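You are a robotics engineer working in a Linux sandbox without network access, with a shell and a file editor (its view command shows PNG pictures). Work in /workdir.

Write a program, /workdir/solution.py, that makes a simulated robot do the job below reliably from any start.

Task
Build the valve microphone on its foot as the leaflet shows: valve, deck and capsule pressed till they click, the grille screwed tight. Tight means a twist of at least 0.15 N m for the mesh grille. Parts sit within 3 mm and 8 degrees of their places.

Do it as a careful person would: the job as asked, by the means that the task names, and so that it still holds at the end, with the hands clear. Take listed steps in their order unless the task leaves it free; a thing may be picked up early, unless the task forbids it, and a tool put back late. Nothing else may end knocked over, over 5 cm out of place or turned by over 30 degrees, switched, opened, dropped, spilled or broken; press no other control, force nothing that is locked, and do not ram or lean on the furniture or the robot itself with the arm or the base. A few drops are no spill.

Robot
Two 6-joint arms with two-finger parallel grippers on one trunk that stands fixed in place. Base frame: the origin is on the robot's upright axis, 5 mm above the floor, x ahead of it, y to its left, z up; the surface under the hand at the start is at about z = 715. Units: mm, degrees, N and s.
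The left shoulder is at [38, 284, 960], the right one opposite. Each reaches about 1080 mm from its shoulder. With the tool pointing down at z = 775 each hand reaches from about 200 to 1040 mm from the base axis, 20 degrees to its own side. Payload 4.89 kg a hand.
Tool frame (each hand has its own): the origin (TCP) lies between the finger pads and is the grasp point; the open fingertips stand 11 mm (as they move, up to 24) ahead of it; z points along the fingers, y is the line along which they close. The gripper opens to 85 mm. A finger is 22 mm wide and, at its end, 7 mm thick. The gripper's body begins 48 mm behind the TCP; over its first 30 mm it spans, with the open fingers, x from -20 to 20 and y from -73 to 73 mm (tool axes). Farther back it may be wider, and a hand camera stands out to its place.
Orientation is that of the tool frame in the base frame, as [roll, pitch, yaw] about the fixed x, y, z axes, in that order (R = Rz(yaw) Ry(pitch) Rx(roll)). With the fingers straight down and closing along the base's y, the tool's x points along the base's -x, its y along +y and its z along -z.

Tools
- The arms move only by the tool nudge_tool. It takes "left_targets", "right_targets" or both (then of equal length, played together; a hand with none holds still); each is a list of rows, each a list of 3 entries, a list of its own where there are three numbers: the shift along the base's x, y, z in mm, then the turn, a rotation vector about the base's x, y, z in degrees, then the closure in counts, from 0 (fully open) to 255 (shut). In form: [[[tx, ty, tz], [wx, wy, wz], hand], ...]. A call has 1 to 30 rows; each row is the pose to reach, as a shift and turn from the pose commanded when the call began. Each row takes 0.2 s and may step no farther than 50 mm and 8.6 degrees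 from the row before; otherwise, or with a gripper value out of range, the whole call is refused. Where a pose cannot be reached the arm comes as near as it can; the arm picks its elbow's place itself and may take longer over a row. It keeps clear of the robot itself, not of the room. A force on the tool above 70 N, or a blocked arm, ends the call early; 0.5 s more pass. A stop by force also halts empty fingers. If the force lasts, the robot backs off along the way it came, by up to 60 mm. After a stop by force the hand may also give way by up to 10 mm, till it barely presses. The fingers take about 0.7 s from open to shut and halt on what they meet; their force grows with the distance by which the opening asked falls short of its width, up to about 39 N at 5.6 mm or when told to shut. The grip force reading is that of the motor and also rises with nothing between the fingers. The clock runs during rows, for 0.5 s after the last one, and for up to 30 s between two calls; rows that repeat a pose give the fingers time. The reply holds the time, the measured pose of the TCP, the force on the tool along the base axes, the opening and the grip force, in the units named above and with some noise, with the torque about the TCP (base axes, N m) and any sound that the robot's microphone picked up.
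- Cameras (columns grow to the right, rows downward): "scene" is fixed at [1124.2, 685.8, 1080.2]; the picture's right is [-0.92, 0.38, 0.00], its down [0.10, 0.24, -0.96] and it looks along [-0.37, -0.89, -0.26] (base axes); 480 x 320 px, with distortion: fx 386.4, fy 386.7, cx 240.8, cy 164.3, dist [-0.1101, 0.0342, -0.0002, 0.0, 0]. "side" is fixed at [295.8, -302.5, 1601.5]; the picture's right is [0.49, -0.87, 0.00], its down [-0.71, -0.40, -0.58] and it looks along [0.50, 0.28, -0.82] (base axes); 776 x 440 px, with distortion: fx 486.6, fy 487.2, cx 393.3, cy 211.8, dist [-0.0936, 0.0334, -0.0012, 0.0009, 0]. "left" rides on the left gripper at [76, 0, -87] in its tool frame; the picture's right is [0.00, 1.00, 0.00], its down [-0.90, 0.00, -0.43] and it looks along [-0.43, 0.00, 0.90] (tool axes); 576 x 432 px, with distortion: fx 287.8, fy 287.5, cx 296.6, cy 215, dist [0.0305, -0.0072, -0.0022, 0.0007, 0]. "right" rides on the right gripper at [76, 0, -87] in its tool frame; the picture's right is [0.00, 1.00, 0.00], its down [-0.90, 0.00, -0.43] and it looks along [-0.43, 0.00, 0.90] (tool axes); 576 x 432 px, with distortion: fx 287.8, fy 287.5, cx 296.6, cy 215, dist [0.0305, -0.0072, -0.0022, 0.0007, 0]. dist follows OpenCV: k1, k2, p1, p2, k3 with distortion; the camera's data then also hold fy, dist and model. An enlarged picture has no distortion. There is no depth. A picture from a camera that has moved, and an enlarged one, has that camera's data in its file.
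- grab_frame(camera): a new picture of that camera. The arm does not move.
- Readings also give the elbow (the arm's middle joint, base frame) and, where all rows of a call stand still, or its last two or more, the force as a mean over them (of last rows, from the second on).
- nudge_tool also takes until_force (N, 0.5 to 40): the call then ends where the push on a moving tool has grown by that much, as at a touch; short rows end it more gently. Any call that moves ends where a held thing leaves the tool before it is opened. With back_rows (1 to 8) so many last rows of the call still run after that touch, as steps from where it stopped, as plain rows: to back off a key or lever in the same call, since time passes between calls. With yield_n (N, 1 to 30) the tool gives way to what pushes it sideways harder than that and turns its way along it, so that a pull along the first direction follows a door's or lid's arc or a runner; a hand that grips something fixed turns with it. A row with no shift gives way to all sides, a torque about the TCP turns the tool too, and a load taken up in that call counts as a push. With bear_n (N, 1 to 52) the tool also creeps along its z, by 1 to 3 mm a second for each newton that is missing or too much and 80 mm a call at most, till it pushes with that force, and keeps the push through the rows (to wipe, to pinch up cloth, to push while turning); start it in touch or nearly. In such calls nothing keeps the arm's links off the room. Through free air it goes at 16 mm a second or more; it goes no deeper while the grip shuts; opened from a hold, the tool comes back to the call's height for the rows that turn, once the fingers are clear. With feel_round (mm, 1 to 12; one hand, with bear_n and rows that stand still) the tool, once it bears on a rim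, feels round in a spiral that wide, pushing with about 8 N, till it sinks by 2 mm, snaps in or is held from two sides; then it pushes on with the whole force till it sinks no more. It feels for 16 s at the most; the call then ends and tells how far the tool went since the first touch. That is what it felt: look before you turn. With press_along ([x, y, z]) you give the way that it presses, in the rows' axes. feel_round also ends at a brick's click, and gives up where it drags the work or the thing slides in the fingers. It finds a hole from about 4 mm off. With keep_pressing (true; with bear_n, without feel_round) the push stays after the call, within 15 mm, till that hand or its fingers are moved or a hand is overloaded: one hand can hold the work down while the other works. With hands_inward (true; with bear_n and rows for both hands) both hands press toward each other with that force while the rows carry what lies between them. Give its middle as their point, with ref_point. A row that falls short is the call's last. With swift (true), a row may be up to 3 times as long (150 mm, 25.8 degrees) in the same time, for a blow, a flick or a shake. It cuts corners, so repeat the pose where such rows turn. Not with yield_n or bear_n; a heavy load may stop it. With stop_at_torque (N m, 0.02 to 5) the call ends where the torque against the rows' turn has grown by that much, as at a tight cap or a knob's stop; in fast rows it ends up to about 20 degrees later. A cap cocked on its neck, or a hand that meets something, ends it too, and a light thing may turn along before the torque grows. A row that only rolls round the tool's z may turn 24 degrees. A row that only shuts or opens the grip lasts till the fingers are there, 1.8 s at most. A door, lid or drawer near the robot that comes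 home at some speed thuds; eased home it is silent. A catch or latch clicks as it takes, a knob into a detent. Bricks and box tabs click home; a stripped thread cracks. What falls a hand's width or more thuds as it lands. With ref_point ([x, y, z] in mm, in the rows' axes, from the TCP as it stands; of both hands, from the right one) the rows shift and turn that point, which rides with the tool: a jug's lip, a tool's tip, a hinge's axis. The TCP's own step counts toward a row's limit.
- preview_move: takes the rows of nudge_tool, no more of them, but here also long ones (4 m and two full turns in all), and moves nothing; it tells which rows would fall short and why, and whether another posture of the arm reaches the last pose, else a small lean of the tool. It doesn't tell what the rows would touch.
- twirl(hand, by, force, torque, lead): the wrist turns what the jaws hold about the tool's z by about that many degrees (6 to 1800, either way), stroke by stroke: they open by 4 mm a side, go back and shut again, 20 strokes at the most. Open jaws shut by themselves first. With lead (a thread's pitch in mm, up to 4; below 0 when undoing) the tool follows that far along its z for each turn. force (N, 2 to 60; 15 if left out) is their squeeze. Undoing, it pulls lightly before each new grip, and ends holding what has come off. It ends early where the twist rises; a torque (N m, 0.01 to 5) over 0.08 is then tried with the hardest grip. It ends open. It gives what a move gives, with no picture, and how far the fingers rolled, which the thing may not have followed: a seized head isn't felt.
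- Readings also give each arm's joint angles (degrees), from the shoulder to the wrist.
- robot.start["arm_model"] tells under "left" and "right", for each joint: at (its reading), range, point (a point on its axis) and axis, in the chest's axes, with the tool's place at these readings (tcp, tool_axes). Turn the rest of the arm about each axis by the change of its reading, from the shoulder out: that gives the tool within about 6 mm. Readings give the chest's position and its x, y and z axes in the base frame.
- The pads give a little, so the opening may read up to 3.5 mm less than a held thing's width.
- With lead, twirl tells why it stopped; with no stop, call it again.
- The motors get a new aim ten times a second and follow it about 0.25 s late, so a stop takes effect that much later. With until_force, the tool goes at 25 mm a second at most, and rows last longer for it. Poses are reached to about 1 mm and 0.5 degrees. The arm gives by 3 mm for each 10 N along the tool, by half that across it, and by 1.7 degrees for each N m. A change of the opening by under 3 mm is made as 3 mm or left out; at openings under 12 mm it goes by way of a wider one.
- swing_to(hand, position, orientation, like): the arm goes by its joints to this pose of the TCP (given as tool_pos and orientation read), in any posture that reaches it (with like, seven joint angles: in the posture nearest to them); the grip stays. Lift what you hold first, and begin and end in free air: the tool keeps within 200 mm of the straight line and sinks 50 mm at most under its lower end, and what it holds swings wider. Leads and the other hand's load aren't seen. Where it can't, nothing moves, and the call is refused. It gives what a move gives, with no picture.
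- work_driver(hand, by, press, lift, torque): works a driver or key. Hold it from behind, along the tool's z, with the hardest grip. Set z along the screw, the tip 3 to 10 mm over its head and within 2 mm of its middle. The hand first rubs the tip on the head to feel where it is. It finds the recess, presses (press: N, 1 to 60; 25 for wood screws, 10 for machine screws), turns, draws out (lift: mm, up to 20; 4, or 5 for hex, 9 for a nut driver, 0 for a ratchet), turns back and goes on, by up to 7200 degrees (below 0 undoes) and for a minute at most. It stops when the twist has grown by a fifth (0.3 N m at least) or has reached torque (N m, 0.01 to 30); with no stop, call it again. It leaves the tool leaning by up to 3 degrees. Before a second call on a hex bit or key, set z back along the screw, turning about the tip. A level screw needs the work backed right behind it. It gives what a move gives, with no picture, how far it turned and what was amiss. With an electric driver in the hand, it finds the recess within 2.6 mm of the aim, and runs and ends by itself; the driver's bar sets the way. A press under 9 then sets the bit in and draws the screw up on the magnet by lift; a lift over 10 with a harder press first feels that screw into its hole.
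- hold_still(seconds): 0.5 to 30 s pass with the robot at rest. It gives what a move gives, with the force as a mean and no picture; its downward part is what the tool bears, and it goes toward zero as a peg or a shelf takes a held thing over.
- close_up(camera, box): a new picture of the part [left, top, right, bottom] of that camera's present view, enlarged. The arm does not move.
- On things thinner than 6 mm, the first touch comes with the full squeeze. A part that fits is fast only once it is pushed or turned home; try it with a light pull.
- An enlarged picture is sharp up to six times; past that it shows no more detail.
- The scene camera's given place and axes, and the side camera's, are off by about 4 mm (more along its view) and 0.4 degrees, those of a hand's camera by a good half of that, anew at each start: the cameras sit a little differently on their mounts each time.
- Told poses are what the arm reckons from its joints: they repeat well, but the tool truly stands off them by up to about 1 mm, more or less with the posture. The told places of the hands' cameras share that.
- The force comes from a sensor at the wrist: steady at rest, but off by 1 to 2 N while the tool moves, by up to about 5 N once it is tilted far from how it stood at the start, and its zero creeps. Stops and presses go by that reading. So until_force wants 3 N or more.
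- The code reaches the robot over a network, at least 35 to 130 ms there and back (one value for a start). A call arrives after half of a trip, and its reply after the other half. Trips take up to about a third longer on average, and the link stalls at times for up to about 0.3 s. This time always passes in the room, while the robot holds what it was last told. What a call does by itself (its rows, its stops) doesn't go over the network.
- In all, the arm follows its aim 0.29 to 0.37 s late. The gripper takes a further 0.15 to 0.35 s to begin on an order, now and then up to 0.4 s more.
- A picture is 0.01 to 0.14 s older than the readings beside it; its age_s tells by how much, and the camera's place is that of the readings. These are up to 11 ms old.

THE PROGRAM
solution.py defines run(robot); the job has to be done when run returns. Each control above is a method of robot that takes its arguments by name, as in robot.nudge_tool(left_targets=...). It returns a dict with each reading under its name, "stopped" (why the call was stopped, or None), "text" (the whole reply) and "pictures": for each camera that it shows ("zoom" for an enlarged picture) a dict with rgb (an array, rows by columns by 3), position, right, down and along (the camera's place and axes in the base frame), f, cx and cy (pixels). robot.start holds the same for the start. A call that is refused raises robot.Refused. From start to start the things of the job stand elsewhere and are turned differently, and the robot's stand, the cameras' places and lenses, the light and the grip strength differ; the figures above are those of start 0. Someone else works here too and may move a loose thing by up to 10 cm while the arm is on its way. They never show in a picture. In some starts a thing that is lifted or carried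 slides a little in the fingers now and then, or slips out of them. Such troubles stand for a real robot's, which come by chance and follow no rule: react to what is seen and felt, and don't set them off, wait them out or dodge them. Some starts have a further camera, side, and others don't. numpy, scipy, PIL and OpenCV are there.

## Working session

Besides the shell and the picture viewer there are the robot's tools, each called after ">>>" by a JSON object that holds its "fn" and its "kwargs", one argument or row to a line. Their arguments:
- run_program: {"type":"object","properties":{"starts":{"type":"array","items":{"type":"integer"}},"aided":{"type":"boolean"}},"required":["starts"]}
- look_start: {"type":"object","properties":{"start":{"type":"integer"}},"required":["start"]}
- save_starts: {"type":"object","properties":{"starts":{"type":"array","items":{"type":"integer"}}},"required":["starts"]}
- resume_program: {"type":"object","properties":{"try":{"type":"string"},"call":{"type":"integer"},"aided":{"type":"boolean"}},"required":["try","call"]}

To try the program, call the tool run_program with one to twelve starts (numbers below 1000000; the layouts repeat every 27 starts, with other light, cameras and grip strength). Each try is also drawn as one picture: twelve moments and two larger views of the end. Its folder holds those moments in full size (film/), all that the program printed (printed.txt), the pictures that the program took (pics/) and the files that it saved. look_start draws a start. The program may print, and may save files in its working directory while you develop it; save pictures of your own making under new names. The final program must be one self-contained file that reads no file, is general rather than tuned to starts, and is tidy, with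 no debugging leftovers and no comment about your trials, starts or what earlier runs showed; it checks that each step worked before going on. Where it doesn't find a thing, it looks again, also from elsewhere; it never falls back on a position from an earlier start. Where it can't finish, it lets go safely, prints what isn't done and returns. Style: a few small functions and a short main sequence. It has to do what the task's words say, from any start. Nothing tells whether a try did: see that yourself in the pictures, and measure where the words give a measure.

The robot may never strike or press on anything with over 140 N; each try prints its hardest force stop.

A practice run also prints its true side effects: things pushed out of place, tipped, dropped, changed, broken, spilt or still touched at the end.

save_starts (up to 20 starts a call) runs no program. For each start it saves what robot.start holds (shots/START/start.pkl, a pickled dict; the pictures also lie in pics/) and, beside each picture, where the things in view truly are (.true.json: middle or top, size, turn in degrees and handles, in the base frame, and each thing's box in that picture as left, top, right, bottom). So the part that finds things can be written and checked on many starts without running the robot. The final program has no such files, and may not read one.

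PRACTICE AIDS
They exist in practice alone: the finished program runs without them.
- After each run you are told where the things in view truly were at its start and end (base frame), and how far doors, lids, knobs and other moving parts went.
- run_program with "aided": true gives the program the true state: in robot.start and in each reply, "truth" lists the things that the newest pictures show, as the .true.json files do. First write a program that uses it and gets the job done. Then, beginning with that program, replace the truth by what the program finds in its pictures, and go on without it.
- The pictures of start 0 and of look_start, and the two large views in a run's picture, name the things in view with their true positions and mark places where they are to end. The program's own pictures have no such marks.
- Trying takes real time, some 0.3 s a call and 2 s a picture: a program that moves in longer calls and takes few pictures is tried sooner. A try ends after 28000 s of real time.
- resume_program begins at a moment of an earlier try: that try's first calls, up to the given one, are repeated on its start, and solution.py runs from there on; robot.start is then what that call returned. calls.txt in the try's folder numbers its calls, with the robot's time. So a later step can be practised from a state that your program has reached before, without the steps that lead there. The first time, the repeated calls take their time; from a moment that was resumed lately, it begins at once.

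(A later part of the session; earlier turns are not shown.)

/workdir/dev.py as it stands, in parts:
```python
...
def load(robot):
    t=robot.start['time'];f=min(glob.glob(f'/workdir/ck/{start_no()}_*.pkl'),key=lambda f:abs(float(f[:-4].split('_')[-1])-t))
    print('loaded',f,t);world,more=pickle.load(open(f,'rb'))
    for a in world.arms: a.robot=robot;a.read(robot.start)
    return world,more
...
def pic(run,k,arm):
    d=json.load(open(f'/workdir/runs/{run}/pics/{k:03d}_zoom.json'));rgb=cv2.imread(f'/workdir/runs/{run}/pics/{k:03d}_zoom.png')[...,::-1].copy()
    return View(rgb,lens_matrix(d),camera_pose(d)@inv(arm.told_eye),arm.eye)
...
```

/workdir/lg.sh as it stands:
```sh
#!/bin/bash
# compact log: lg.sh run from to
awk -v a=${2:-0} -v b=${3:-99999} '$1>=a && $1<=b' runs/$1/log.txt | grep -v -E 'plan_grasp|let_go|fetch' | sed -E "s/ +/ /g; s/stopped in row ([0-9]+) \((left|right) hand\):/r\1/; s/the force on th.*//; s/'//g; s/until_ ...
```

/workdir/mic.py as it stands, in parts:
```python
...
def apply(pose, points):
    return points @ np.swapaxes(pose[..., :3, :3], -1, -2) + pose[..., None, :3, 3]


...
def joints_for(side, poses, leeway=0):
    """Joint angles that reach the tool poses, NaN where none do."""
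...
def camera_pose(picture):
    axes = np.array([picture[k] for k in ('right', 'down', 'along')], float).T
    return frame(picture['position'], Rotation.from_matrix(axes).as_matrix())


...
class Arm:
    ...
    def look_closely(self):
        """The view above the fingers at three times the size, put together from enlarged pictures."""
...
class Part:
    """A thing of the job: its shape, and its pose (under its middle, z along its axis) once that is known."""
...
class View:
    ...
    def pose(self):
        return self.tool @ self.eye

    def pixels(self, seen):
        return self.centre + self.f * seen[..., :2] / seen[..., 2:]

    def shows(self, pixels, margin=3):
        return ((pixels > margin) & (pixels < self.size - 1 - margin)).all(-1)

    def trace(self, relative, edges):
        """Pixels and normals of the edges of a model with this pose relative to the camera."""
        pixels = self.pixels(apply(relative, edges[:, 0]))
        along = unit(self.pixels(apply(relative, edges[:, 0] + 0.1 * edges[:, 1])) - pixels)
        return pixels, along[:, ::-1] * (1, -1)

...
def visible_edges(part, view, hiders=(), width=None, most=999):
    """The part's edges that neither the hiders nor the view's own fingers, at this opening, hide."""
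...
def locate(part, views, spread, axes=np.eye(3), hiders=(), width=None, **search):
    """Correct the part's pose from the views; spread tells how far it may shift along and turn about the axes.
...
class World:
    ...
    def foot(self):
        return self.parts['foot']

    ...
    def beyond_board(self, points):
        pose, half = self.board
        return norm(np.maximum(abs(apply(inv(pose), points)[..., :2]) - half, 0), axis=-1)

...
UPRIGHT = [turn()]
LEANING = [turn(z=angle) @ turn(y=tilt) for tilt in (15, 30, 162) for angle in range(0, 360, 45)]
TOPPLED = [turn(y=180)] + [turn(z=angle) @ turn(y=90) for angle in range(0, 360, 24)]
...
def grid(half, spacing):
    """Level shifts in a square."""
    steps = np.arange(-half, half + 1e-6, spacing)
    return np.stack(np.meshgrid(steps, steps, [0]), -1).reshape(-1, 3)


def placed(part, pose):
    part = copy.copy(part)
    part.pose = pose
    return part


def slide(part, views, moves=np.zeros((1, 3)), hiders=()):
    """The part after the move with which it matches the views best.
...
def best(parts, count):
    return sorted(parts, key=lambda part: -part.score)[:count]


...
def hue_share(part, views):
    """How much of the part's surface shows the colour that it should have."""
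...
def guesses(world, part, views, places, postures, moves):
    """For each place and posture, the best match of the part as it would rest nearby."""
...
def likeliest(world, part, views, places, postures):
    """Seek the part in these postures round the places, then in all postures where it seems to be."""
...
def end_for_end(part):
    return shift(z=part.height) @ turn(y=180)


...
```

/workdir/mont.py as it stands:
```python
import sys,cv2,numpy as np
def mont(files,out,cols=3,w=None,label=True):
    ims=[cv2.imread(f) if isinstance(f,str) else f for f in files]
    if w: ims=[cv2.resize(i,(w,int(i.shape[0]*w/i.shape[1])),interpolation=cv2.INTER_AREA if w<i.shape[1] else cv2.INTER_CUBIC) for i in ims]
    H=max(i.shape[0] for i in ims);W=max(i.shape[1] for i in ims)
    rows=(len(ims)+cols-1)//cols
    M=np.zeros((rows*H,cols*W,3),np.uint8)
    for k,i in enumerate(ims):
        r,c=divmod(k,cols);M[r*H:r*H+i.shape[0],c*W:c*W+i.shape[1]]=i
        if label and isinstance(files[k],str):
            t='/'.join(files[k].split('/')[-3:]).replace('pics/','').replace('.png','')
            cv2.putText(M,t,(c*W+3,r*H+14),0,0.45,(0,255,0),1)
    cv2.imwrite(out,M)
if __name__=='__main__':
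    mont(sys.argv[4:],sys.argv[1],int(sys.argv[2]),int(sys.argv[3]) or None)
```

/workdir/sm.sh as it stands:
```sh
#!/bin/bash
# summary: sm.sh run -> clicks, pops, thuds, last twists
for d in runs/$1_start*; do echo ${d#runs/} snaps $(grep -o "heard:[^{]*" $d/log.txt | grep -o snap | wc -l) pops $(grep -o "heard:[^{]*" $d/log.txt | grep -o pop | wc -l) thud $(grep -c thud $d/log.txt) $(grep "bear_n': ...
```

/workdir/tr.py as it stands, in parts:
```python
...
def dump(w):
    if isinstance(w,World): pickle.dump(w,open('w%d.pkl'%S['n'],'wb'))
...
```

```bash
cd /workdir; ./sm.sh 103; grep -n "left 0\|left 1" runs/103_start114/log.txt | head -1 | cut -c1-600; W=150 ./lg.sh 103_start114 497 720 | head -30; ls runs/103_start114/*.pkl; cat src/p6*.py
```

```text
103_start114 snaps 3 pops 0 thud 0
103_start119 snaps 4 pops 1 thud 0 0.19 0.26 0.37
103_start124 snaps 3 pops 0 thud 0 0.12 0.24 0.44
103_start126 snaps 3 pops 0 thud 0 0.15 0.21 0.29
103_start127 snaps 4 pops 1 thud 0 0.23 0.3 0.43
103_start128 snaps 4 pops 1 thud 0 0.08 0.18 0.44
103_start129 snaps 4 pops 1 thud 0 0.22 0.26 0.56
103_start130 snaps 3 pops 0 thud 0 0.21 0.2 0.34
103_start131 snaps 3 pops 0 thud 0 0.05 0.15 0.3
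103_start132 snaps 4 pops 1 thud 0 0.13 0.3 0.41
7: 226  293.8  left 0.9684884981024106 {'foot': [802.0, -86.0, 807.0], 'ring': [498.0, -75.0, 735.0], 'foam': [672.0, -39.0, 767.0], 'can': [966.0, -174.0, 752.0], 'tube': [620.0, -146.0, 783.0], 'deck': [890.0, 42.0, 738.0], 'card': [962.0, -223.0, 749.0], 'valve': [910.0, -93.0, 763.0], 'holder': [905.0, -186.0, 746.0], 'capsule': [832.0, -190.0, 751.0], 'grille': [1252.0, 309.0, 766.0]}
 497 842.1 fit#161 check_seat tube 1 0.80 [-0.02 0.06 -0.11] [-0.01 -0.01 0.] sw -0.21
 498 843.5 CHECKPOINT grille MB 312 real 1154
 498 843.5 ===== grille
 498 843.5 !! Lost the grille cannot be gripped where it seems to be 
 498 843.5 empty_hands
 504 852.5 find_parts
 697 1064.0 = 0.00
 697 1064.0 empty_hands
 699 1096.7 seek_foot left
 716 1147.2 fit#163 seek_foot foot 3 0.73 [0.5 -0.07 -0.86] [-0.01 -0.01 -0.59] sw -0.01
 716 1147.2 fit#165 seek_foot foot 3 0.76 [-0.01 -0.03 -0.1] [-0. -0. 0.71] sw -0.01
 716 1147.2 find_parts
runs/103_start114/w240.pkl
runs/103_start114/w286.pkl
runs/103_start114/w498.pkl


# ---------------------------------------------------------------- finding things

UPRIGHT = [turn()]
LEANING = [turn(z=angle) @ turn(y=tilt) for tilt in (15, 30, 162) for angle in range(0, 360, 45)]
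TOPPLED = [turn(y=180)] + [turn(z=angle) @ turn(y=90) for angle in range(0, 360, 24)]

# Hue, how far it may be off, and the least and the most saturation.
COLOURS = {'can': (18, 18, 0.4, 1), 'card': (120, 45, 0.2, 1), 'capsule': (220, 25, 0.4, 1), 'deck': (42, 17, 0.25, 1),
           'ring': (0, 16, 0.45, 1), 'foam': (22, 18, 0.55, 1), 'tube': (35, 25, 0.1, 0.6), 'grille': (25, 35, 0, 0.7),
           'valve': (0, 180, 0, 0.4), 'holder': (0, 180, 0, 0.4)}


def grid(half, spacing):
    """Level shifts in a square."""
    steps = np.arange(-half, half + 1e-6, spacing)
    return np.stack(np.meshgrid(steps, steps, [0]), -1).reshape(-1, 3)


def placed(part, pose):
    part = copy.copy(part)
    part.pose = pose
    return part


def slide(part, views, moves=np.zeros((1, 3)), hiders=()):
    """The part after the move with which it matches the views best.

    Its score tells how well its edges match on average, its evidence how many of them match.
    """
    total, count = np.zeros(len(moves)), 0
    for view in views:
        if view.shows(view.pixels(apply(inv(view.pose), part.middle[None])))[0]:
            edges = visible_edges(part, view, hiders, most=170 if len(moves) > 20 else 999)
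            if len(edges) > 10:
                total, count = total + view.match(part.pose, edges, moves), count + len(edges)
    part = placed(part, shift(*moves[total.argmax()]) @ part.pose)
    part.score, part.evidence = total.max() / (count + 80), total.max() - 0.25 * count
    return part


def best(parts, count):
    return sorted(parts, key=lambda part: -part.score)[:count]


def spun(part, views, hiders=(), angles=range(0, 180, 6)):
    """A part with two rods or holes, turned about its axis to match the views."""
    part = copy.copy(part)
    part.spin_known = True
    return max((slide(placed(part, part.pose @ turn(z=angle)), views, grid(1.5, 1.5), hiders)
                for angle in angles), key=lambda fit: fit.evidence)


def likely_feet(views, places):
    """Fits of the foot, of any size, near these places, the likeliest first."""
    moves, feet = np.vstack([grid(40, 3.2) + UP * z for z in (-5, 3)]), []
    for foot in best([slide(placed(foot, frame(place)), views, moves)
                      for foot in [Part('foot', size) for size in (0.94, 1, 1.06)] for place in places], 12):
        foot = spun(foot, views)
        locate(foot, views, [5, 5, 8, 0.1, 0.1, 8, 4], width=85, reaches=(4, 3, 2, 1.4, 1, 0.7))
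        pose = foot.pose @ shift(z=-foot.swell * foot.height / 200)
        feet.append(slide(Part('foot', foot.size * (1 + foot.swell / 100), pose), views))
    return best([foot for foot in feet
                 if not any(norm(foot.middle - rival.middle) < 10 and rival.score > foot.score for rival in feet)], 6)


def find_board(foot, views):
    """The pose of the middle of the board under the foot, and half its length and width."""
    distances = np.arange(70, 330)
    rim = np.array([((x, y, 0), (0, 1, 0)) for x in (-6, 0) for y in range(-80, 81, 5)], float)
    lines = np.array([sum(view.match(pose @ shift(150), rim, np.outer(distances - 150, pose[:3, 0])) for view in views)
                      for pose in (foot.pose @ turn(z=angle) for angle in range(360))]).reshape(4, 90, -1)
    angle = lines.max(2).sum(0).argmax()
    ahead, back = distances[lines[:, angle].argmax(1)].reshape(2, 2)
    half = (ahead + back) / 2
    return foot.pose @ turn(z=angle) @ shift(*(ahead - back) / 2) @ turn(z=90 * half.argmax()), np.sort(half)[::-1]


def hue_share(part, views):
    """How much of the part's surface shows the colour that it should have."""
    hue, tolerance, least, most = COLOURS[part.name]
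    samples = []
    for view in views:
        pixels = view.pixels(apply(inv(view.pose) @ part.pose, part.rim * (0.9, 0.9, 0.96) + UP * 0.02 * part.height))
        u, v = pixels[view.shows(pixels)].astype(int).T
        samples += list(view.rgb[v, u])
    h, s, _ = cv2.cvtColor(np.float32([samples + [(0, 0, 0)]]) / 255, cv2.COLOR_RGB2HSV)[0].T
    return np.mean((abs((h - hue + 180) % 360 - 180) <= tolerance) & (s >= least) & (s <= most))


def guesses(world, part, views, places, postures, moves):
    """For each place and posture, the best match of the part as it would rest nearby."""
    foot, others = world.foot, world.others(part)
    for place in places:
        spots = place + moves
        spots[:, 2] = world.level(spots) + 14 * (norm((spots - foot.middle)[:, :2], axis=1) < foot.radius)
        for other in others:
            spots = spots[norm((spots - other.middle)[:, :2], axis=1) > (25 if other is foot else other.radius + 5)]
        for posture in postures if len(spots) else ():
            pose = frame(axes=world.board[0][:3, :3]) @ posture @ shift(z=-part.height / 2)
            pose = shift(*place[:2], world.table - apply(pose, part.rim)[:, 2].min()) @ pose
            yield slide(placed(part, pose), views, spots - (*place[:2], world.table), others if len(places) < 5 else ())


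def perched(world, part, views):
    """The best matches of the part over its seat: upright on the foot's axis, and cocked."""
    seat, middle, heights = seats(world, part)[0], shift(z=part.height / 2), np.outer(np.arange(0, 100, 1.5), UP)
    around = (heights[:, None] + grid(9, 1.8)).reshape(-1, 3)
    cocked = [slide(placed(part, seat @ middle @ lean @ inv(middle)), views, around, [world.foot])
              for lean in LEANING[:8]]
    return [slide(placed(part, seat), views, heights, [world.foot]), *best(cocked, 1)]


def likeliest(world, part, views, places, postures):
    """Seek the part in these postures round the places, then in all postures where it seems to be."""
    rough = best(guesses(world, part, views, places, postures, grid(49, 2.8)), 3)
    near = [guess.middle for guess in rough if guess.score > 0.8 * rough[0].score] or places[:1]
    postures = UPRIGHT + LEANING + TOPPLED + [turn(z=12) @ posture for posture in TOPPLED[1:]]
    fits = best(guesses(world, part, views, near, postures, grid(16, 2)), 8)
    if part.name == world.to_do[0]:
        fits += perched(world, part, views)
    for fit in fits:
        locate(fit, views, [4, 4, 3, 8, 8, 0.01, 0.3], fit.pose[:3, :3], world.others(part), reaches=(2, 1.3, 0.8, 0.5))
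    fits = [slide(fit, views, hiders=world.others(part)) for fit in fits]
    for fit in fits:
        fit.score += 0.3 * min(hue_share(fit, views), 0.4)
    return max(fits, key=lambda fit: (fit.score > best(fits, 1)[0].score - 0.04, fit.evidence))


def recognise(world, names, views, places):
    """Seek these parts round the places, and enter those that are found."""
    for postures, enough in ((UPRIGHT, 0.55), (UPRIGHT + LEANING[8:16:2] + TOPPLED, 0.45)):
        def seek(name):
            return likeliest(world, Part(name, world.size), views, places, postures)
        fits = [seek(name) for name in names if name not in world.parts]
        while fits and best(fits, 1)[0].score > enough:
            fit, *fits = best(fits, len(fits))
            if any(norm((fit.middle - other.middle)[:2]) < other.radius for other in world.others(fit)[1:]):
                fits.append(seek(fit.name))
            else:
                world.parts[fit.name] = fit
```

```bash
cd /workdir; tail -n +80 dev.py; ls runs/103_start114/pics | sed -n '1,6p'; ls runs/103_start114/pics | wc -l; sed -n 504,530p runs/103_start114/calls.txt | tr '\n' ';'; cat src/p3*.py
```

```text
    im=cv2.applyColorMap((h.clip(0,400)/400*255).astype('u1'),cv2.COLORMAP_JET);im[h<10]=40
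    im=cv2.resize(im,None,fx=4,fy=4,interpolation=cv2.INTER_NEAREST)
    px=lambda p:tuple(((np.array(p[:2])-w.clutter.CORNER[:2]+5)*.4).astype(int)[::-1].tolist())
    if w.board: cv2.polylines(im,[np.array([px(p) for p in apply(w.board[0],grid(1,2)[[0,1,3,2]]*(*w.board[1],0))])],True,(200,200,200))
    for p in w.parts.values(): cv2.circle(im,px(p.middle),int(p.radius*.4),(255,255,255))
    im=im[::-1,::-1].copy();H,W=im.shape[:2]
    for p in w.parts.values(): u,v=px(p.middle);cv2.putText(im,p.name[:3],(W-u+6,H-v),0,.35,(0,255,255))
    for y in range(-800,801,200): u,v=px((220,y));cv2.putText(im,str(y),(W-u-10,H-v),0,.35,(255,255,255))
    for x in range(400,1300,200): u,v=px((x,680));cv2.putText(im,str(x),(W-u,H-v),0,.35,(255,255,255))
    cv2.putText(im,tag,(130,20),0,.7,(255,255,255),2);return im[:,120:-40]
Part.handled=False
def pic(run,k,arm):
    d=json.load(open(f'/workdir/runs/{run}/pics/{k:03d}_zoom.json'));rgb=cv2.imread(f'/workdir/runs/{run}/pics/{k:03d}_zoom.png')[...,::-1].copy()
    return View(rgb,lens_matrix(d),camera_pose(d)@inv(arm.told_eye),arm.eye)
def mem():
def pic_of(run,n,arm):
    "the saved picture under debug overlay n"
    o=cv2.resize(cv2.imread(glob.glob(f'/workdir/runs/{run}/dbg/{n:03d}_*')[0]),(32,24),interpolation=cv2.INTER_AREA)/255
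    f=min(glob.glob(f'/workdir/runs/{run}/pics/*_zoom.png'),key=lambda f:abs(np.sqrt(cv2.resize(cv2.imread(f),(32,24),interpolation=cv2.INTER_AREA)/255)-o).mean())
    return pic(run,int(os.path.basename(f)[:-9]),arm)
World.daring=0
000_left.json
000_left.png
000_right.json
000_right.png
000_scene.json
000_scene.png
3060
504 852.5 s nudge_tool;505 853.9 s nudge_tool;506 855.9 s nudge_tool;507 855.9 s close_up;508 856.0 s close_up;509 856.1 s close_up;510 856.2 s close_up;511 856.3 s close_up;512 856.4 s close_up;513 856.5 s close_up;514 863.2 s nudge_tool;515 863.2 s close_up;516 863.3 s close_up;517 863.4 s close_up;518 863.5 s close_up;519 863.6 s close_up;520 863.7 s close_up;521 863.8 s close_up;522 866.6 s nudge_tool;523 866.7 s close_up;524 866.7 s close_up;525 866.9 s close_up;526 867.0 s close_up;527 867.1 s close_up;528 867.2 s close_up;529 867.3 s close_up;530 874.1 s nudge_tool;

# ---------------------------------------------------------------- fitting shapes to pictures

def toned(picture):
    return cv2.GaussianBlur(np.sqrt(picture.astype('f4') + 8), (0, 0), 1.0)


class View:
    """An undistorted picture of a hand's camera."""

    def __init__(self, rgb, matrix, tool, eye):
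        self.rgb, self.matrix, self.tool, self.eye = rgb, matrix, tool, eye
        self.f, self.centre, self.size = matrix[0, 0], matrix[:2, 2], np.array(rgb.shape[1::-1])

    @property
    def pose(self):
        return self.tool @ self.eye

    def pixels(self, seen):
        return self.centre + self.f * seen[..., :2] / seen[..., 2:]

    def shows(self, pixels, margin=3):
        return ((pixels > margin) & (pixels < self.size - 1 - margin)).all(-1)

    def trace(self, relative, edges):
        """Pixels and normals of the edges of a model with this pose relative to the camera."""
        pixels = self.pixels(apply(relative, edges[:, 0]))
        along = unit(self.pixels(apply(relative, edges[:, 0] + 0.1 * edges[:, 1])) - pixels)
        return pixels, along[:, ::-1] * (1, -1)

    def grain(self, blur):
        """How strong the edges are and which way they run, as a vector of twice their angle."""
        twice, power = 0, 1.2 ** 2
        for tone in map(toned, cv2.split(self.rgb)):
            slope = (cv2.Sobel(tone, -1, 1, 0) + 1j * cv2.Sobel(tone, -1, 0, 1)) ** 2
            twice += slope
            power += abs(slope)
        return cv2.GaussianBlur(np.dstack([twice.real / power, twice.imag / power]), (0, 0), blur)

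    def sketch(self):
        """The grain in hundredths, blurred so that an edge counts from a millimetre or two away."""
        return np.round(100 * self.grain(max(1.3, self.f / 400))).astype(np.int8)

    def match(self, pose, edges, moves):
        """How well edges with this pose lie on those of the picture, after each of the moves."""
        relative = inv(self.pose) @ pose
        nu, nv = self.trace(relative, edges)[1].T
        seen = apply(relative, edges[:, 0]).astype('f4') + (moves @ self.pose[:3, :3]).astype('f4')[:, None]
        pixels = np.float32(self.f) / np.maximum(seen[..., 2:], 1) * seen[..., :2] + self.centre.astype('f4')
        grain = cv2.remap(self.sketch, pixels, None, cv2.INTER_NEAREST).astype('f4')
        return grain.reshape(len(moves), -1) @ np.c_[nu * nu - nv * nv, 2 * nu * nv].astype('f4').ravel() / 100

    def best_shift(self, pixels, normals, reach):
        """The shift of at most reach pixels that lays a traced outline best on the picture's edges."""
        reach, shown = int(reach), self.shows(pixels)
        (u, v), (nu, nv) = np.round(pixels[shown]).astype(int).T, normals[shown].T
        stencil = np.zeros((*self.rgb.shape[:2], 2), 'f4')
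        np.add.at(stencil, (v, u), np.c_[nu * nu - nv * nv, 2 * nu * nv])
        grain = cv2.copyMakeBorder(self.grain(2), reach, reach, reach, reach, cv2.BORDER_CONSTANT)
        return np.array(cv2.minMaxLoc(cv2.matchTemplate(grain, stencil, cv2.TM_CCORR))[3]) - reach

    def snap(self, pixels, normals, reach):
        """For each point, the distance along its normal to the likeliest edge, and that edge's strength."""
        t = np.arange(-int(2.5 * reach) - 3, int(2.5 * reach) + 4.0)
        lines = pixels[:, None] + normals[:, None] * t[:, None]
        (left, top), (right, bottom) = np.clip([lines.min((0, 1)) - 8, lines.max((0, 1))], 0, self.size - 9).astype(int)
        patch, lines = toned(self.rgb[top:bottom + 9, left:right + 9]), lines - (left, top)
        tone = sum(cv2.remap(patch, (lines + k * normals[:, None, ::-1] * (1, -1)).astype('f4'), None,
                             cv2.INTER_LINEAR, borderMode=cv2.BORDER_REPLICATE) for k in (-1.5, 0, 1.5))
        slope = norm(tone[:, 2:] - tone[:, :-2], axis=2) / 6
        before, peak, after, t = slope[:, :-2], slope[:, 1:-1], slope[:, 2:], t[2:-2]
        strength = (peak >= before) * (peak > after) * peak ** 2 / (peak ** 2 + 0.25 ** 2)
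        best = np.arange(len(pixels)), (strength * np.exp(-0.5 * (t / reach) ** 2)).argmax(1)
        exact = 0.5 * (before - after)[best] / np.minimum((before - 2 * peak + after)[best], -1e-6)
        return t[best[1]] + np.clip(exact, -1, 1), strength[best] * self.shows(pixels)


def solve(errors, x, weights, spread, tolerance):
    """A few robust Gauss-Newton steps that make errors(x) small; spread is what x may plausibly be."""
    for _ in range(3):
        error = errors(x)
        slopes = np.array([(errors(x + d) - error) / 1e-3 for d in np.eye(len(x)) * 1e-3])
        weighted = slopes * weights / (1 + (error / tolerance) ** 2)
        x = x - np.linalg.solve(weighted @ slopes.T + np.diag(spread ** -2.0), weighted @ error + x / spread ** 2)
    return x


def align(sights, place, spread, slack=0, reaches=(0.8, 0.5, 0.3, 0.2)):
    """Find the parameters x that lay the models' edges on those of the pictures.

    sights lists (view, edges) and place(x) each model's pose relative to that camera. The models may
    be up to slack mm off at first. Gives x, and for each sight the share of its edges that are found.
    """
    spread = np.array(spread, float)
    x = np.zeros(len(spread))
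    for reach in ([slack] if slack else []) + list(reaches):
        marks, weights, found = [], [], []
        for (view, edges), relative in zip(sights, place(x)):
            pixels, normals = view.trace(relative, edges)
            per_mm = view.f / np.median(apply(relative, edges[:, 0])[:, 2])
            if reach is slack:
                offset, strength = normals @ view.best_shift(pixels, normals, slack * per_mm), view.shows(pixels)
            else:
                offset, strength = view.snap(pixels, normals, max(reach * per_mm, 1.3))
            marks.append((pixels + normals * offset[:, None], normals))
            weights.append(strength * min(1, 100 / len(edges)) * (0.1 if reach is slack else 3))
            found.append((strength * (abs(offset) < max(0.25 * per_mm, 1.2))).sum() / max(view.shows(pixels).sum(), 1))

        def errors(x):
            return np.concatenate([dot(view.pixels(apply(relative, edges[:, 0])) - mark, normals) for
                                   (view, edges), relative, (mark, normals) in zip(sights, place(x), marks)])
        x = solve(errors, x, np.concatenate(weights), spread, 50 if reach is slack else 0.6 + 2 * reach)
    return x, np.array(found)


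def grown(percent):
    return np.diag([1 + percent / 100] * 3 + [1])


def behind(eye, points, centres, radii):
    """Which points the balls hide from eye."""
    along = unit(points - eye) @ (centres - eye).T
    nearest = np.clip(along, 0, norm(points - eye, axis=1)[:, None])
    return (dot(centres - eye, centres - eye) - 2 * nearest * along + nearest ** 2 < radii ** 2).any(1)


def visible_edges(part, view, hiders=(), width=None, most=999):
    """The part's edges that neither the hiders nor the view's own fingers, at this opening, hide."""
    eye = view.pose[:3, 3]
    edges = part.edges(apply(inv(part.pose), eye[None])[0], most)
    points = apply(part.pose, edges[:, 0])
    shown = view.shows(view.pixels(apply(inv(view.pose), points)), -20)
    for other in hiders:
        if other.name != part.name and behind(eye, part.middle[None], other.middle[None], other.reach + part.reach):
            shown &= ~other.hides(apply(inv(other.pose), points), apply(inv(other.pose), eye[None])[0])
    if width is not None:
        balls = hand_balls(round(width))[:-9]
        shown &= ~behind(eye, points, apply(view.tool, balls[:, :3]), balls[:, 3])
    return edges[shown]


def locate(part, views, spread, axes=np.eye(3), hiders=(), width=None, **search):
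    """Correct the part's pose from the views; spread tells how far it may shift along and turn about the axes.

    Gives the share of its edges that the pictures bear out.
    """
    pivot, start = frame(part.middle, axes), part.pose
    sights = [(view, visible_edges(part, view, hiders, width)) for view in views]
    sights = [sight for sight in sights if len(sight[1]) > 10]
    if not sights:
        return 0
    cameras, rest = np.array([inv(view.pose) @ pivot for view, _ in sights]), inv(pivot) @ start
    x, found = align(sights, lambda x: cameras @ (step(x) @ grown(part.swell + x[6]) @ rest), spread, **search)
    part.pose, part.swell = pivot @ step(x) @ rest, part.swell + x[6]
    return found.mean()


def calibrate_by_pads(arm):
    """Find how the hand's camera truly sits, from the open fingers' pads."""
    arm.open_to(85)
    arm.pad_sights = [(arm.look(apply(arm.pose, np.array([[0, 46 * side, -8]]))[0], 27), pad_edges(side))
                      for side in (1, -1)]
    fits = []
    for eye in (arm.told_eye @ shift(z=depth) for depth in range(-9, 10, 3)):
        x, found = align(arm.pad_sights, lambda x: [inv(eye @ step(x))] * 2, [2, 2, 2, 0.25, 0.25, 0.25], 8)
        fits.append((found.mean(), eye @ step(x)))
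    arm.eye = max(fits, key=lambda fit: fit[0])[1]


def calibrate_on_foot(arm, foot, views):
    """Fit the camera's mount, the foot's pose and the parts' size to views from several sides."""
    sights = [(view, visible_edges(foot, view, width=85)) for view in views] + arm.pad_sights
    tools = np.array([inv(view.tool) @ foot.pose for view in views])

    def place(x):
        eye = inv(arm.eye @ step(x[:6]))
        return [*(eye @ tools @ step(x[6:12]) @ grown(x[12])), eye, eye]
    spread = [1, 1, 1, 0.3, 0.3, 0.3, 3, 3, 3, 0.1, 0.1, 3, 2]
    x, found = align(sights, place, spread, reaches=(1.5, 1, 0.6, 0.4, 0.3, 0.3))
    arm.eye = arm.eye @ step(x[:6])
    for view in views:
        view.eye = arm.eye
    return Part('foot', foot.size * (1 + x[12] / 100), foot.pose @ step(x[6:12])), found.mean()
```

```bash
cd /workdir && cat >> dev.py <<'EOF'
def mosaics(run,w,lo,hi):
    "the look_closely views of these calls"
    C=[(int(l.split()[0]),l.split()[-1]) for l in open(f'/workdir/runs/{run}/calls.txt') if l[0].isdigit()]
    Z=sorted(int(os.path.basename(f)[:-9]) for f in glob.glob(f'/workdir/runs/{run}/pics/*_zoom.png'))
    idx=dict(zip([n for n,k in C if k=='close_up'],Z));out=[]
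    for k,g in itertools.groupby([c for c in C if lo<=c[0]<=hi],lambda c:c[1]):
        g=[n for n,_ in g]
        if k=='close_up' and len(g)==7:
            f=json.load(open(f'/workdir/runs/{run}/pics/{idx[g[0]]:03d}_zoom.json'))
            a=copy.copy(min(w.arms,key=lambda a:np.isnan(joints_for(a.side,camera_pose(f)@inv(a.told_eye),4)).any()+.1*(a is not w.builder)))
            it=iter(g);a.photograph=lambda box:pic(run,idx[next(it)],a);out.append(a.look_closely())
    return out
def crops(views,P,out,r=70,size=300,cols=6):
    ims=[]
    for v in views:
        s=apply(inv(v.pose),np.array([P],float));uv=v.pixels(s)[0];k=size/2/(r*v.f/s[0,2])
        im=(np.sqrt(v.rgb[...,::-1]/255)*255).astype('u1')
        ims.append(cv2.warpAffine(im,np.array([[k,0,size/2-k*uv[0]],[0,k,size/2-k*uv[1]]]),(size,size)))
    while len(ims)%cols: ims.append(0*ims[0])
    cv2.imwrite(out,np.vstack([np.hstack(ims[k:k+cols]) for k in range(0,len(ims),cols)]))
EOF
cat > t57.py <<'EOF'
from dev import *
run='103_start114';w=pickle.load(open(f'runs/{run}/w498.pkl','rb'))
V=mosaics(run,w,504,560);print(len(V));P=np.array([554,44,753.])
crops(V,P,'v/a.png')
print('false',w.parts['grille'].score,w.parts['grille'].evidence,w.parts['grille'].pose)
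del w.parts['grille']
f=likeliest(w,Part('grille',w.size),V,[P],UPRIGHT+LEANING[8:16:2]+TOPPLED)
print(f.middle,f.pose[:3,2],f.score,f.evidence,hue_share(f,V))
places=w.foot.pose[:3,3]+grid(600,100);places=places[w.beyond_board(places)<200]
for g in best(guesses(w,Part('grille',w.size),V,places,UPRIGHT+LEANING[8:16:2]+TOPPLED,grid(49,2.8)),8): print(g.middle,g.pose[:3,2],g.score,g.evidence,hue_share(g,V))
EOF
python3 t57.py
```

```text
6
false 0.5068844893277453 127.04367065429688 [[   0.05   -1.      0.02 1251.03]
 [   0.86    0.05    0.5   296.81]
 [  -0.5    -0.01    0.86  744.71]
 [   0.      0.      0.      1.  ]]
[538.   28.  754.1] [-0. -0.  1.] 0.12 0.0 1.0
[ 848.99 -282.23  762.57] [0.03 0.5  0.87] 0.1279587102907952 -57.862342834472656 0.6908023483365949
[ 851.79 -299.03  753.39] [-0.55 -0.84 -0.  ] 0.1162436693272692 -80.58476066589355 0.7325842696629213
[915.39 -85.03 774.59] [-0.5   0.03  0.87] 0.1105788043673883 -68.95072281360626 0.7243172951885566
[ 798.59 -190.63  774.57] [0.03 0.5  0.87] 0.10484032576044876 -76.96666239202023 0.459037711313394
[978.99 -15.83 774.59] [-0.5   0.03  0.87] 0.10361385785616362 -75.15099239349365 0.5102319236016372
[ 837.79 -307.43  753.39] [-0.84 -0.54 -0.  ] 0.10331428487887558 -92.06788635253906 0.6928702010968921
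[990.19 -15.83 765.39] [-0.99 -0.15 -0.  ] 0.09169744074154206 -79.09740209579468 0.4992700729927007
[984.59 -13.03 765.38] [-0.05  1.    0.  ] 0.0916577325653784 -102.87359952926636 0.5389696169088507
```

View /workdir/v/a.png

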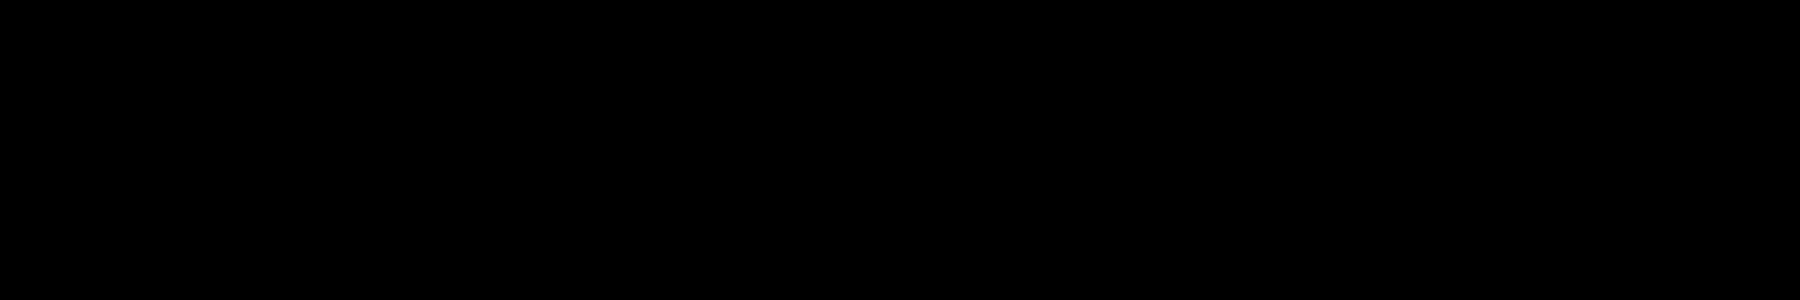

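```bash
cd /workdir && cat cp.py; grep -c close_up runs/103_start114/calls.txt; ls runs/103_start114/pics/*_zoom.png | wc -l; python3 - <<'EOF'
from dev import *
run='103_start114';w=pickle.load(open(f'runs/{run}/w498.pkl','rb'))
V=mosaics(run,w,504,697)
for v in V: print(v.pose[:3,3].round(),v.pose[:3,2],v.pixels(apply(inv(v.pose),np.array([[554,44,753.]]))),v.size)
print(w.board)
EOF
```

```text
"montage of the close-ups of given calls: cp.py run cols width calls..."
import sys,glob,cv2
from mont import mont
run=sys.argv[1];calls=[int(l.split()[0]) for l in open(f'runs/{run}/calls.txt') if 'close_up' in l]
pics=sorted(glob.glob(f'runs/{run}/pics/*_zoom.png'),key=lambda f:int(f.split('/')[-1].split('_')[0]))
m=dict(zip(calls,pics));ims=[]
for c in sys.argv[4:]:
    i=cv2.imread(m[int(c)]);cv2.putText(i,c,(5,30),0,1,(0,255,0),2);ims.append(i)
mont(ims,'v/cp.png',int(sys.argv[2]),int(sys.argv[3]))
1526
1526
[724. -34. 992.] [ 0.46 -0.31 -0.83] [[  638.57 -1956.76]] [1728  870]
[724. -34. 992.] [ 0.46 -0.31 -0.83] [[  638.57 -1956.76]] [1728  870]
[724. -34. 992.] [ 0.46 -0.31 -0.83] [[  638.57 -1956.76]] [1728  870]
[724. -34. 992.] [ 0.46 -0.31 -0.83] [[  638.57 -1956.76]] [1728  870]
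[724. -34. 992.] [ 0.46 -0.31 -0.83] [[  638.57 -1956.76]] [1728  870]
[724. -34. 992.] [ 0.46 -0.31 -0.83] [[  638.57 -1956.76]] [1728  870]
[724. -34. 992.] [ 0.46 -0.31 -0.83] [[  638.57 -1956.76]] [1728  870]
[724. -34. 992.] [ 0.46 -0.31 -0.83] [[  638.57 -1956.76]] [1728  870]
[724. -34. 992.] [ 0.46 -0.31 -0.83] [[  638.57 -1956.76]] [1728  870]
[724. -34. 992.] [ 0.46 -0.31 -0.83] [[  638.57 -1956.76]] [1728  870]
[724. -34. 992.] [ 0.46 -0.31 -0.83] [[  638.57 -1956.76]] [1728  870]
[724. -34. 992.] [ 0.46 -0.31 -0.83] [[  638.57 -1956.76]] [1728  870]
[724. -34. 992.] [ 0.46 -0.31 -0.83] [[  638.57 -1956.76]] [1728  870]
[724. -34. 992.] [ 0.46 -0.31 -0.83] [[  638.57 -1956.76]] [1728  870]
[724. -34. 992.] [ 0.46 -0.31 -0.83] [[  638.57 -1956.76]] [1728  870]
[724. -34. 992.] [ 0.46 -0.31 -0.83] [[  638.57 -1956.76]] [1728  870]
[724. -34. 992.] [ 0.46 -0.31 -0.83] [[  638.57 -1956.76]] [1728  870]
[724. -34. 992.] [ 0.46 -0.31 -0.83] [[  638.57 -1956.76]] [1728  870]
[724. -34. 992.] [ 0.46 -0.31 -0.83] [[  638.57 -1956.76]] [1728  870]
[724. -34. 992.] [ 0.46 -0.31 -0.83] [[  638.57 -1956.76]] [1728  870]
[724. -34. 992.] [ 0.46 -0.31 -0.83] [[  638.57 -1956.76]] [1728  870]
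[724. -34. 992.] [ 0.46 -0.31 -0.83] [[  638.57 -1956.76]] [1728  870]
[724. -34. 992.] [ 0.46 -0.31 -0.83] [[  638.57 -1956.76]] [1728  870]
(array([[   1.  ,    0.06,   -0.  ,  800.94],
       [  -0.06,    1.  ,   -0.  , -109.48],
       [   0.  ,    0.  ,    1.  ,  741.83],
       [   0.  ,    0.  ,    0.  ,    1.  ]]), array([216. , 112.5]))
```

```bash
cd /workdir && ls runs/103_start114/pics/ | grep zoom.png | sort -n | sed -n '1,3p;330,334p;1500,1503p'; python3 - <<'EOF'
import json,glob,os
Z=sorted(glob.glob('runs/103_start114/pics/*_zoom.json'),key=lambda f:int(os.path.basename(f).split('_')[0]))
for f in Z[::70]: print(os.path.basename(f),json.load(open(f))['position'])
EOF
head -3 runs/103_start114/calls.txt; sed -n 500,503p runs/103_start114/calls.txt
```

```text
002_zoom.png
003_zoom.png
005_zoom.png
681_zoom.png
682_zoom.png
683_zoom.png
685_zoom.png
686_zoom.png
2146_zoom.png
2147_zoom.png
2148_zoom.png
2149_zoom.png
002_zoom.json [504.3, 192.2, 1128.6]
165_zoom.json [816.1, -22.9, 1110.5]
251_zoom.json [874.4, -134.8, 1068.3]
517_zoom.json [585.5, -115.0, 976.1]
623_zoom.json [1018.9, 315.7, 1089.8]
708_zoom.json [470.6, -286.2, 1069.8]
806_zoom.json [731.4, -208.1, 1063.1]
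890_zoom.json [889.6, -103.1, 1064.3]
980_zoom.json [790.0, 10.3, 1103.0]
1063_zoom.json [470.3, 109.7, 1129.0]
1150_zoom.json [847.6, 54.0, 1068.7]
1236_zoom.json [1019.2, 316.0, 1090.0]
1320_zoom.json [470.5, -287.3, 1070.9]
1418_zoom.json [731.2, -208.1, 1063.9]
1501_zoom.json [890.1, -103.5, 1064.1]
1590_zoom.json [790.4, 9.0, 1102.9]
1673_zoom.json [470.5, 109.2, 1128.9]
1760_zoom.json [847.0, 55.2, 1068.0]
1845_zoom.json [1019.9, 316.2, 1089.9]
1929_zoom.json [470.0, -286.7, 1069.8]
2027_zoom.json [912.4, 101.5, 1073.1]
2110_zoom.json [882.8, -155.9, 1072.5]
1 1.7 s nudge_tool
2 1.7 s close_up
3 1.8 s close_up
500 846.8 s nudge_tool
501 848.1 s nudge_tool
502 849.0 s nudge_tool
503 850.6 s nudge_tool
```

```bash
cd /workdir && sed -i 's/            it=iter(g);a.photograph=/            a.pose=camera_pose(f)@inv(a.told_eye);it=iter(g);a.photograph=/' dev.py && python3 t57.py
```

```text
6
false 0.5068844893277453 127.04367065429688 [[   0.05   -1.      0.02 1251.03]
 [   0.86    0.05    0.5   296.81]
 [  -0.5    -0.01    0.86  744.71]
 [   0.      0.      0.      1.  ]]
[553.64  43.2  752.51] [-0.99  0.1  -0.01] 0.3432327731150501 11.488021850585938 0.9246861924686193
[1195.79 -268.23  753.69] [ 0.  0. -1.] 0.1902717764560993 -4.846940994262695 0.24153498871331827
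[ 434.99 -221.43  753.37] [ 0.25 -0.97 -0.  ] 0.17607953628348239 -6.463526010513306 0.8851174934725848
[1206.99 -268.23  754.1 ] [-0. -0.  1.] 0.1628061749718406 -10.69222640991211 0.14772727272727273
[ 526.59 -393.43  753.39] [ 1.   -0.06  0.  ] 0.1598922576904297 -2.526935577392578 0.708171206225681
[ 648.99 -345.83  762.57] [0.03 0.5  0.87] 0.15633804067914336 -5.382390975952148 0.6848249027237354
[1159.39 -327.03  753.37] [ 0.62 -0.78  0.  ] 0.15208254633723078 -19.85240364074707 0.035483870967741936
[1226.59 -318.63  753.38] [-0.05  1.    0.  ] 0.14525999619731403 -15.925821304321289 0.030211480362537766
[1151.79 -404.63  762.57] [0.03 0.5  0.87] 0.14517552512032644 -7.883310317993164 0.0038910505836575876
```

View /workdir/v/a.png

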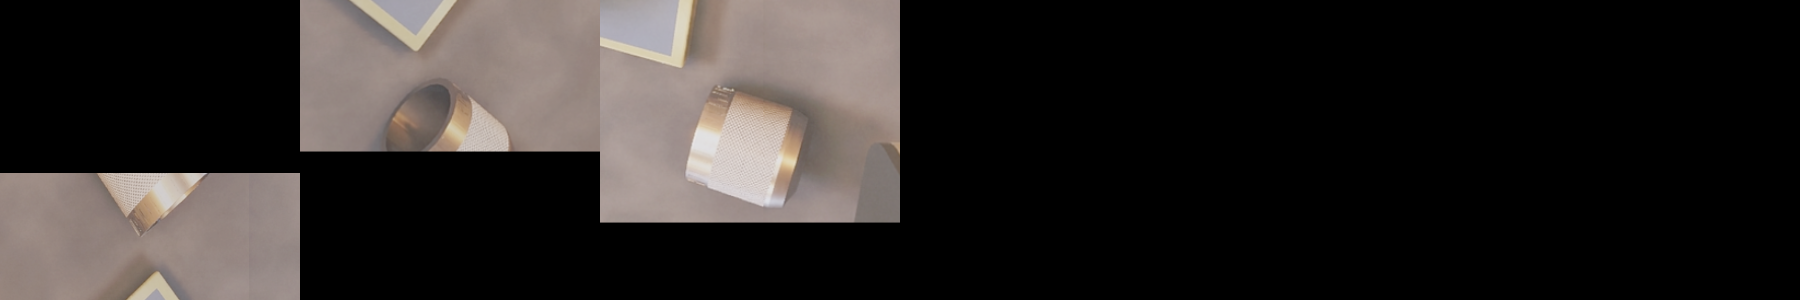

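```bash
cd /workdir && cat > t57.py <<'EOF'
from dev import *
run='103_start114';w=pickle.load(open(f'runs/{run}/w498.pkl','rb'))
V=mosaics(run,w,504,697);print(len(V));P=np.array([554,44,753.])
pickle.dump(V,open('data/m114.pkl','wb'))
del w.parts['grille']
for n in (6,14,len(V)):
    f=likeliest(w,Part('grille',w.size),V[:n],[P],UPRIGHT+LEANING[8:16:2]+TOPPLED)
    print(n,f.middle,f.pose[:3,2],f.score,f.evidence,hue_share(f,V[:n]))
    for e in (f,placed(f,f.pose@end_for_end(f))):
        e=slide(e,V[:n],grid(10,1))
        s=locate(e,V[:n],[4, 4, 3, 8, 8, 0.01, 0.3], e.pose[:3, :3], reaches=(2, 1.3, 0.8, 0.5));print('   ',s,e.middle,e.pose[:3,2],slide(e,V[:n]).score,[round(slide(e,[v]).score,2) for v in V[:n]])
    places=w.foot.pose[:3,3]+grid(600,100);places=places[w.beyond_board(places)<(200 if n==6 else 400)]
    for g in best(guesses(w,Part('grille',w.size),V[:n],places,UPRIGHT+LEANING[8:16:2]+TOPPLED,grid(49,2.8)),5): print('      ',g.middle,g.pose[:3,2],g.score,g.evidence,hue_share(g,V))
U=[v for v in V if v.shows(v.pixels(apply(inv(v.pose),P[None])),-50)[0]]
for v in U:
    v.rgb=v.rgb.copy()
    for q in v.trace(inv(v.pose)@f.pose,visible_edges(f,v,most=170))[0]: cv2.circle(v.rgb,tuple(np.round(q).astype(int).tolist()),0,(0,255,0),-1)
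crops(U,P,'v/a.png',45,400,4)
EOF
time python3 t57.py; grep -n "grille" src/p2*.py
```

```text
23
6 [553.64  43.2  752.51] [-0.99  0.1  -0.01] 0.3432327731150501 11.488021850585938 0.9246861924686193
    0.65267668725921 [553.62  43.22 752.52] [-0.99  0.1  -0.01] 0.22559512636196688 [np.float64(0.0), np.float64(0.0), np.float64(0.23), np.float64(0.0), np.float64(0.0), np.float64(0.0)]
    0.38711759871985046 [563.97  42.14 753.  ] [ 1.   -0.07  0.02] 0.22483077762633796 [np.float64(0.0), np.float64(0.2), np.float64(0.2), np.float64(0.0), np.float64(0.0), np.float64(0.0)]
       [1195.79 -268.23  753.69] [ 0.  0. -1.] 0.1902717764560993 -4.846940994262695 0.22807017543859648
       [ 434.99 -221.43  753.37] [ 0.25 -0.97 -0.  ] 0.17607953628348239 -6.463526010513306 0.8737777777777778
       [1206.99 -268.23  754.1 ] [-0. -0.  1.] 0.1628061749718406 -10.69222640991211 0.13333333333333333
       [ 526.59 -393.43  753.39] [ 1.   -0.06  0.  ] 0.1598922576904297 -2.526935577392578 0.7667161961367014
       [ 648.99 -345.83  762.57] [0.03 0.5  0.87] 0.15633804067914336 -5.382390975952148 0.6248313090418354
14 [553.62  43.17 752.71] [-0.99  0.1  -0.01] 0.49605394395016833 134.07881927490234 0.9264990328820116
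    0.599188893627093 [553.6   43.17 752.72] [-0.99  0.1  -0.01] 0.3754877838640582 [np.float64(0.0), np.float64(0.0), np.float64(0.22), np.float64(0.0), np.float64(0.0), np.float64(0.0), np.float64(0.0), np.float64(0.0), np.float64(0.0), np.float64(0.0), np.float64(0.0), np.float64(0.29), np.float64(0.42), np.float64(0.0)]
    0.4004381685851624 [564.54  42.09 753.29] [ 1.   -0.08  0.03] 0.2463237436881196 [np.float64(0.0), np.float64(0.19), np.float64(0.21), np.float64(0.0), np.float64(0.0), np.float64(0.0), np.float64(0.0), np.float64(0.0), np.float64(0.0), np.float64(0.0), np.float64(0.0), np.float64(0.2), np.float64(0.23), np.float64(0.0)]
       [ 548.99 -557.03  753.39] [-0.99 -0.15 -0.  ] 0.21886893977289615 14.27188491821289 0.8633093525179856
       [1195.79 -268.23  753.69] [ 0.  0. -1.] 0.1902717764560993 -4.846940994262695 0.22807017543859648
       [564.99  42.97 753.39] [ 1.   -0.06  0.  ] 0.18749470795903886 -15.002963542938232 0.9388646288209607
       [ 651.79 -348.63  762.57] [0.03 0.5  0.87] 0.18539074166067715 -9.9786958694458 0.6016371077762619
       [934.99 189.77 753.4 ] [0.94 0.35 0.  ] 0.1820313389315927 8.92110824584961 0.5682539682539682
23 [553.83  43.13 752.39] [-1.    0.1  -0.01] 0.3719472480513329 23.34926664829254 0.9178690344062154
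    0.4271870678919365 [553.76  43.15 752.41] [-0.99  0.1  -0.01] 0.2505104157790429 [np.float64(0.0), np.float64(0.0), np.float64(0.22), np.float64(0.0), np.float64(0.0), np.float64(0.0), np.float64(0.0), np.float64(0.0), np.float64(0.0), np.float64(0.0), np.float64(0.0), np.float64(0.29), np.float64(0.42), np.float64(0.0), np.float64(0.0), np.float64(0.0), np.float64(0.0), np.float64(-0.0), np.float64(0.17), np.float64(0.08), np.float64(0.0), np.float64(0.0), np.float64(0.0)]
    0.3310280262615317 [558.42  43.   752.18] [ 0.99 -0.12  0.05] 0.18615681064689996 [np.float64(0.0), np.float64(0.23), np.float64(0.08), np.float64(0.0), np.float64(0.0), np.float64(0.0), np.float64(0.0), np.float64(0.0), np.float64(0.0), np.float64(0.0), np.float64(0.0), np.float64(0.14), np.float64(0.28), np.float64(0.0), np.float64(0.0), np.float64(0.0), np.float64(0.0), np.float64(0.04), np.float64(0.13), np.float64(0.18), np.float64(0.0), np.float64(0.0), np.float64(0.0)]
       [ 704.19 -368.23  762.57] [0.03 0.5  0.87] 0.21945088876260294 8.696828842163086 0.3705357142857143
       [ 548.99 -557.03  753.39] [-0.99 -0.15 -0.  ] 0.21886893977289615 14.27188491821289 0.8633093525179856
       [1198.59 -268.23  753.69] [ 0.  0. -1.] 0.19872736857336815 -29.888270378112793 0.1942645698427382
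       [ 706.99 -365.43  753.69] [ 0.  0. -1.] 0.18156360355740947 -7.990486145019531 0.48502994011976047
       [ 651.79 -348.63  762.57] [0.03 0.5  0.87] 0.17741740942001344 -20.64625072479248 0.6016371077762619
30:    'grille': [(AXIS, True, [(20, 0, 1), (24.28, 0, 1), (24.28, 10.2, 1), (24.28, 39.7, 1), (21.95, 45.4, 1),
39:         'capsule': (140.3, 146.8), 'ring': (44.4, 146.8), 'tube': (54.3, 146.8), 'grille': (139, 147),
real	2m40.928s
user	2m18.878s
sys	0m14.500s
```

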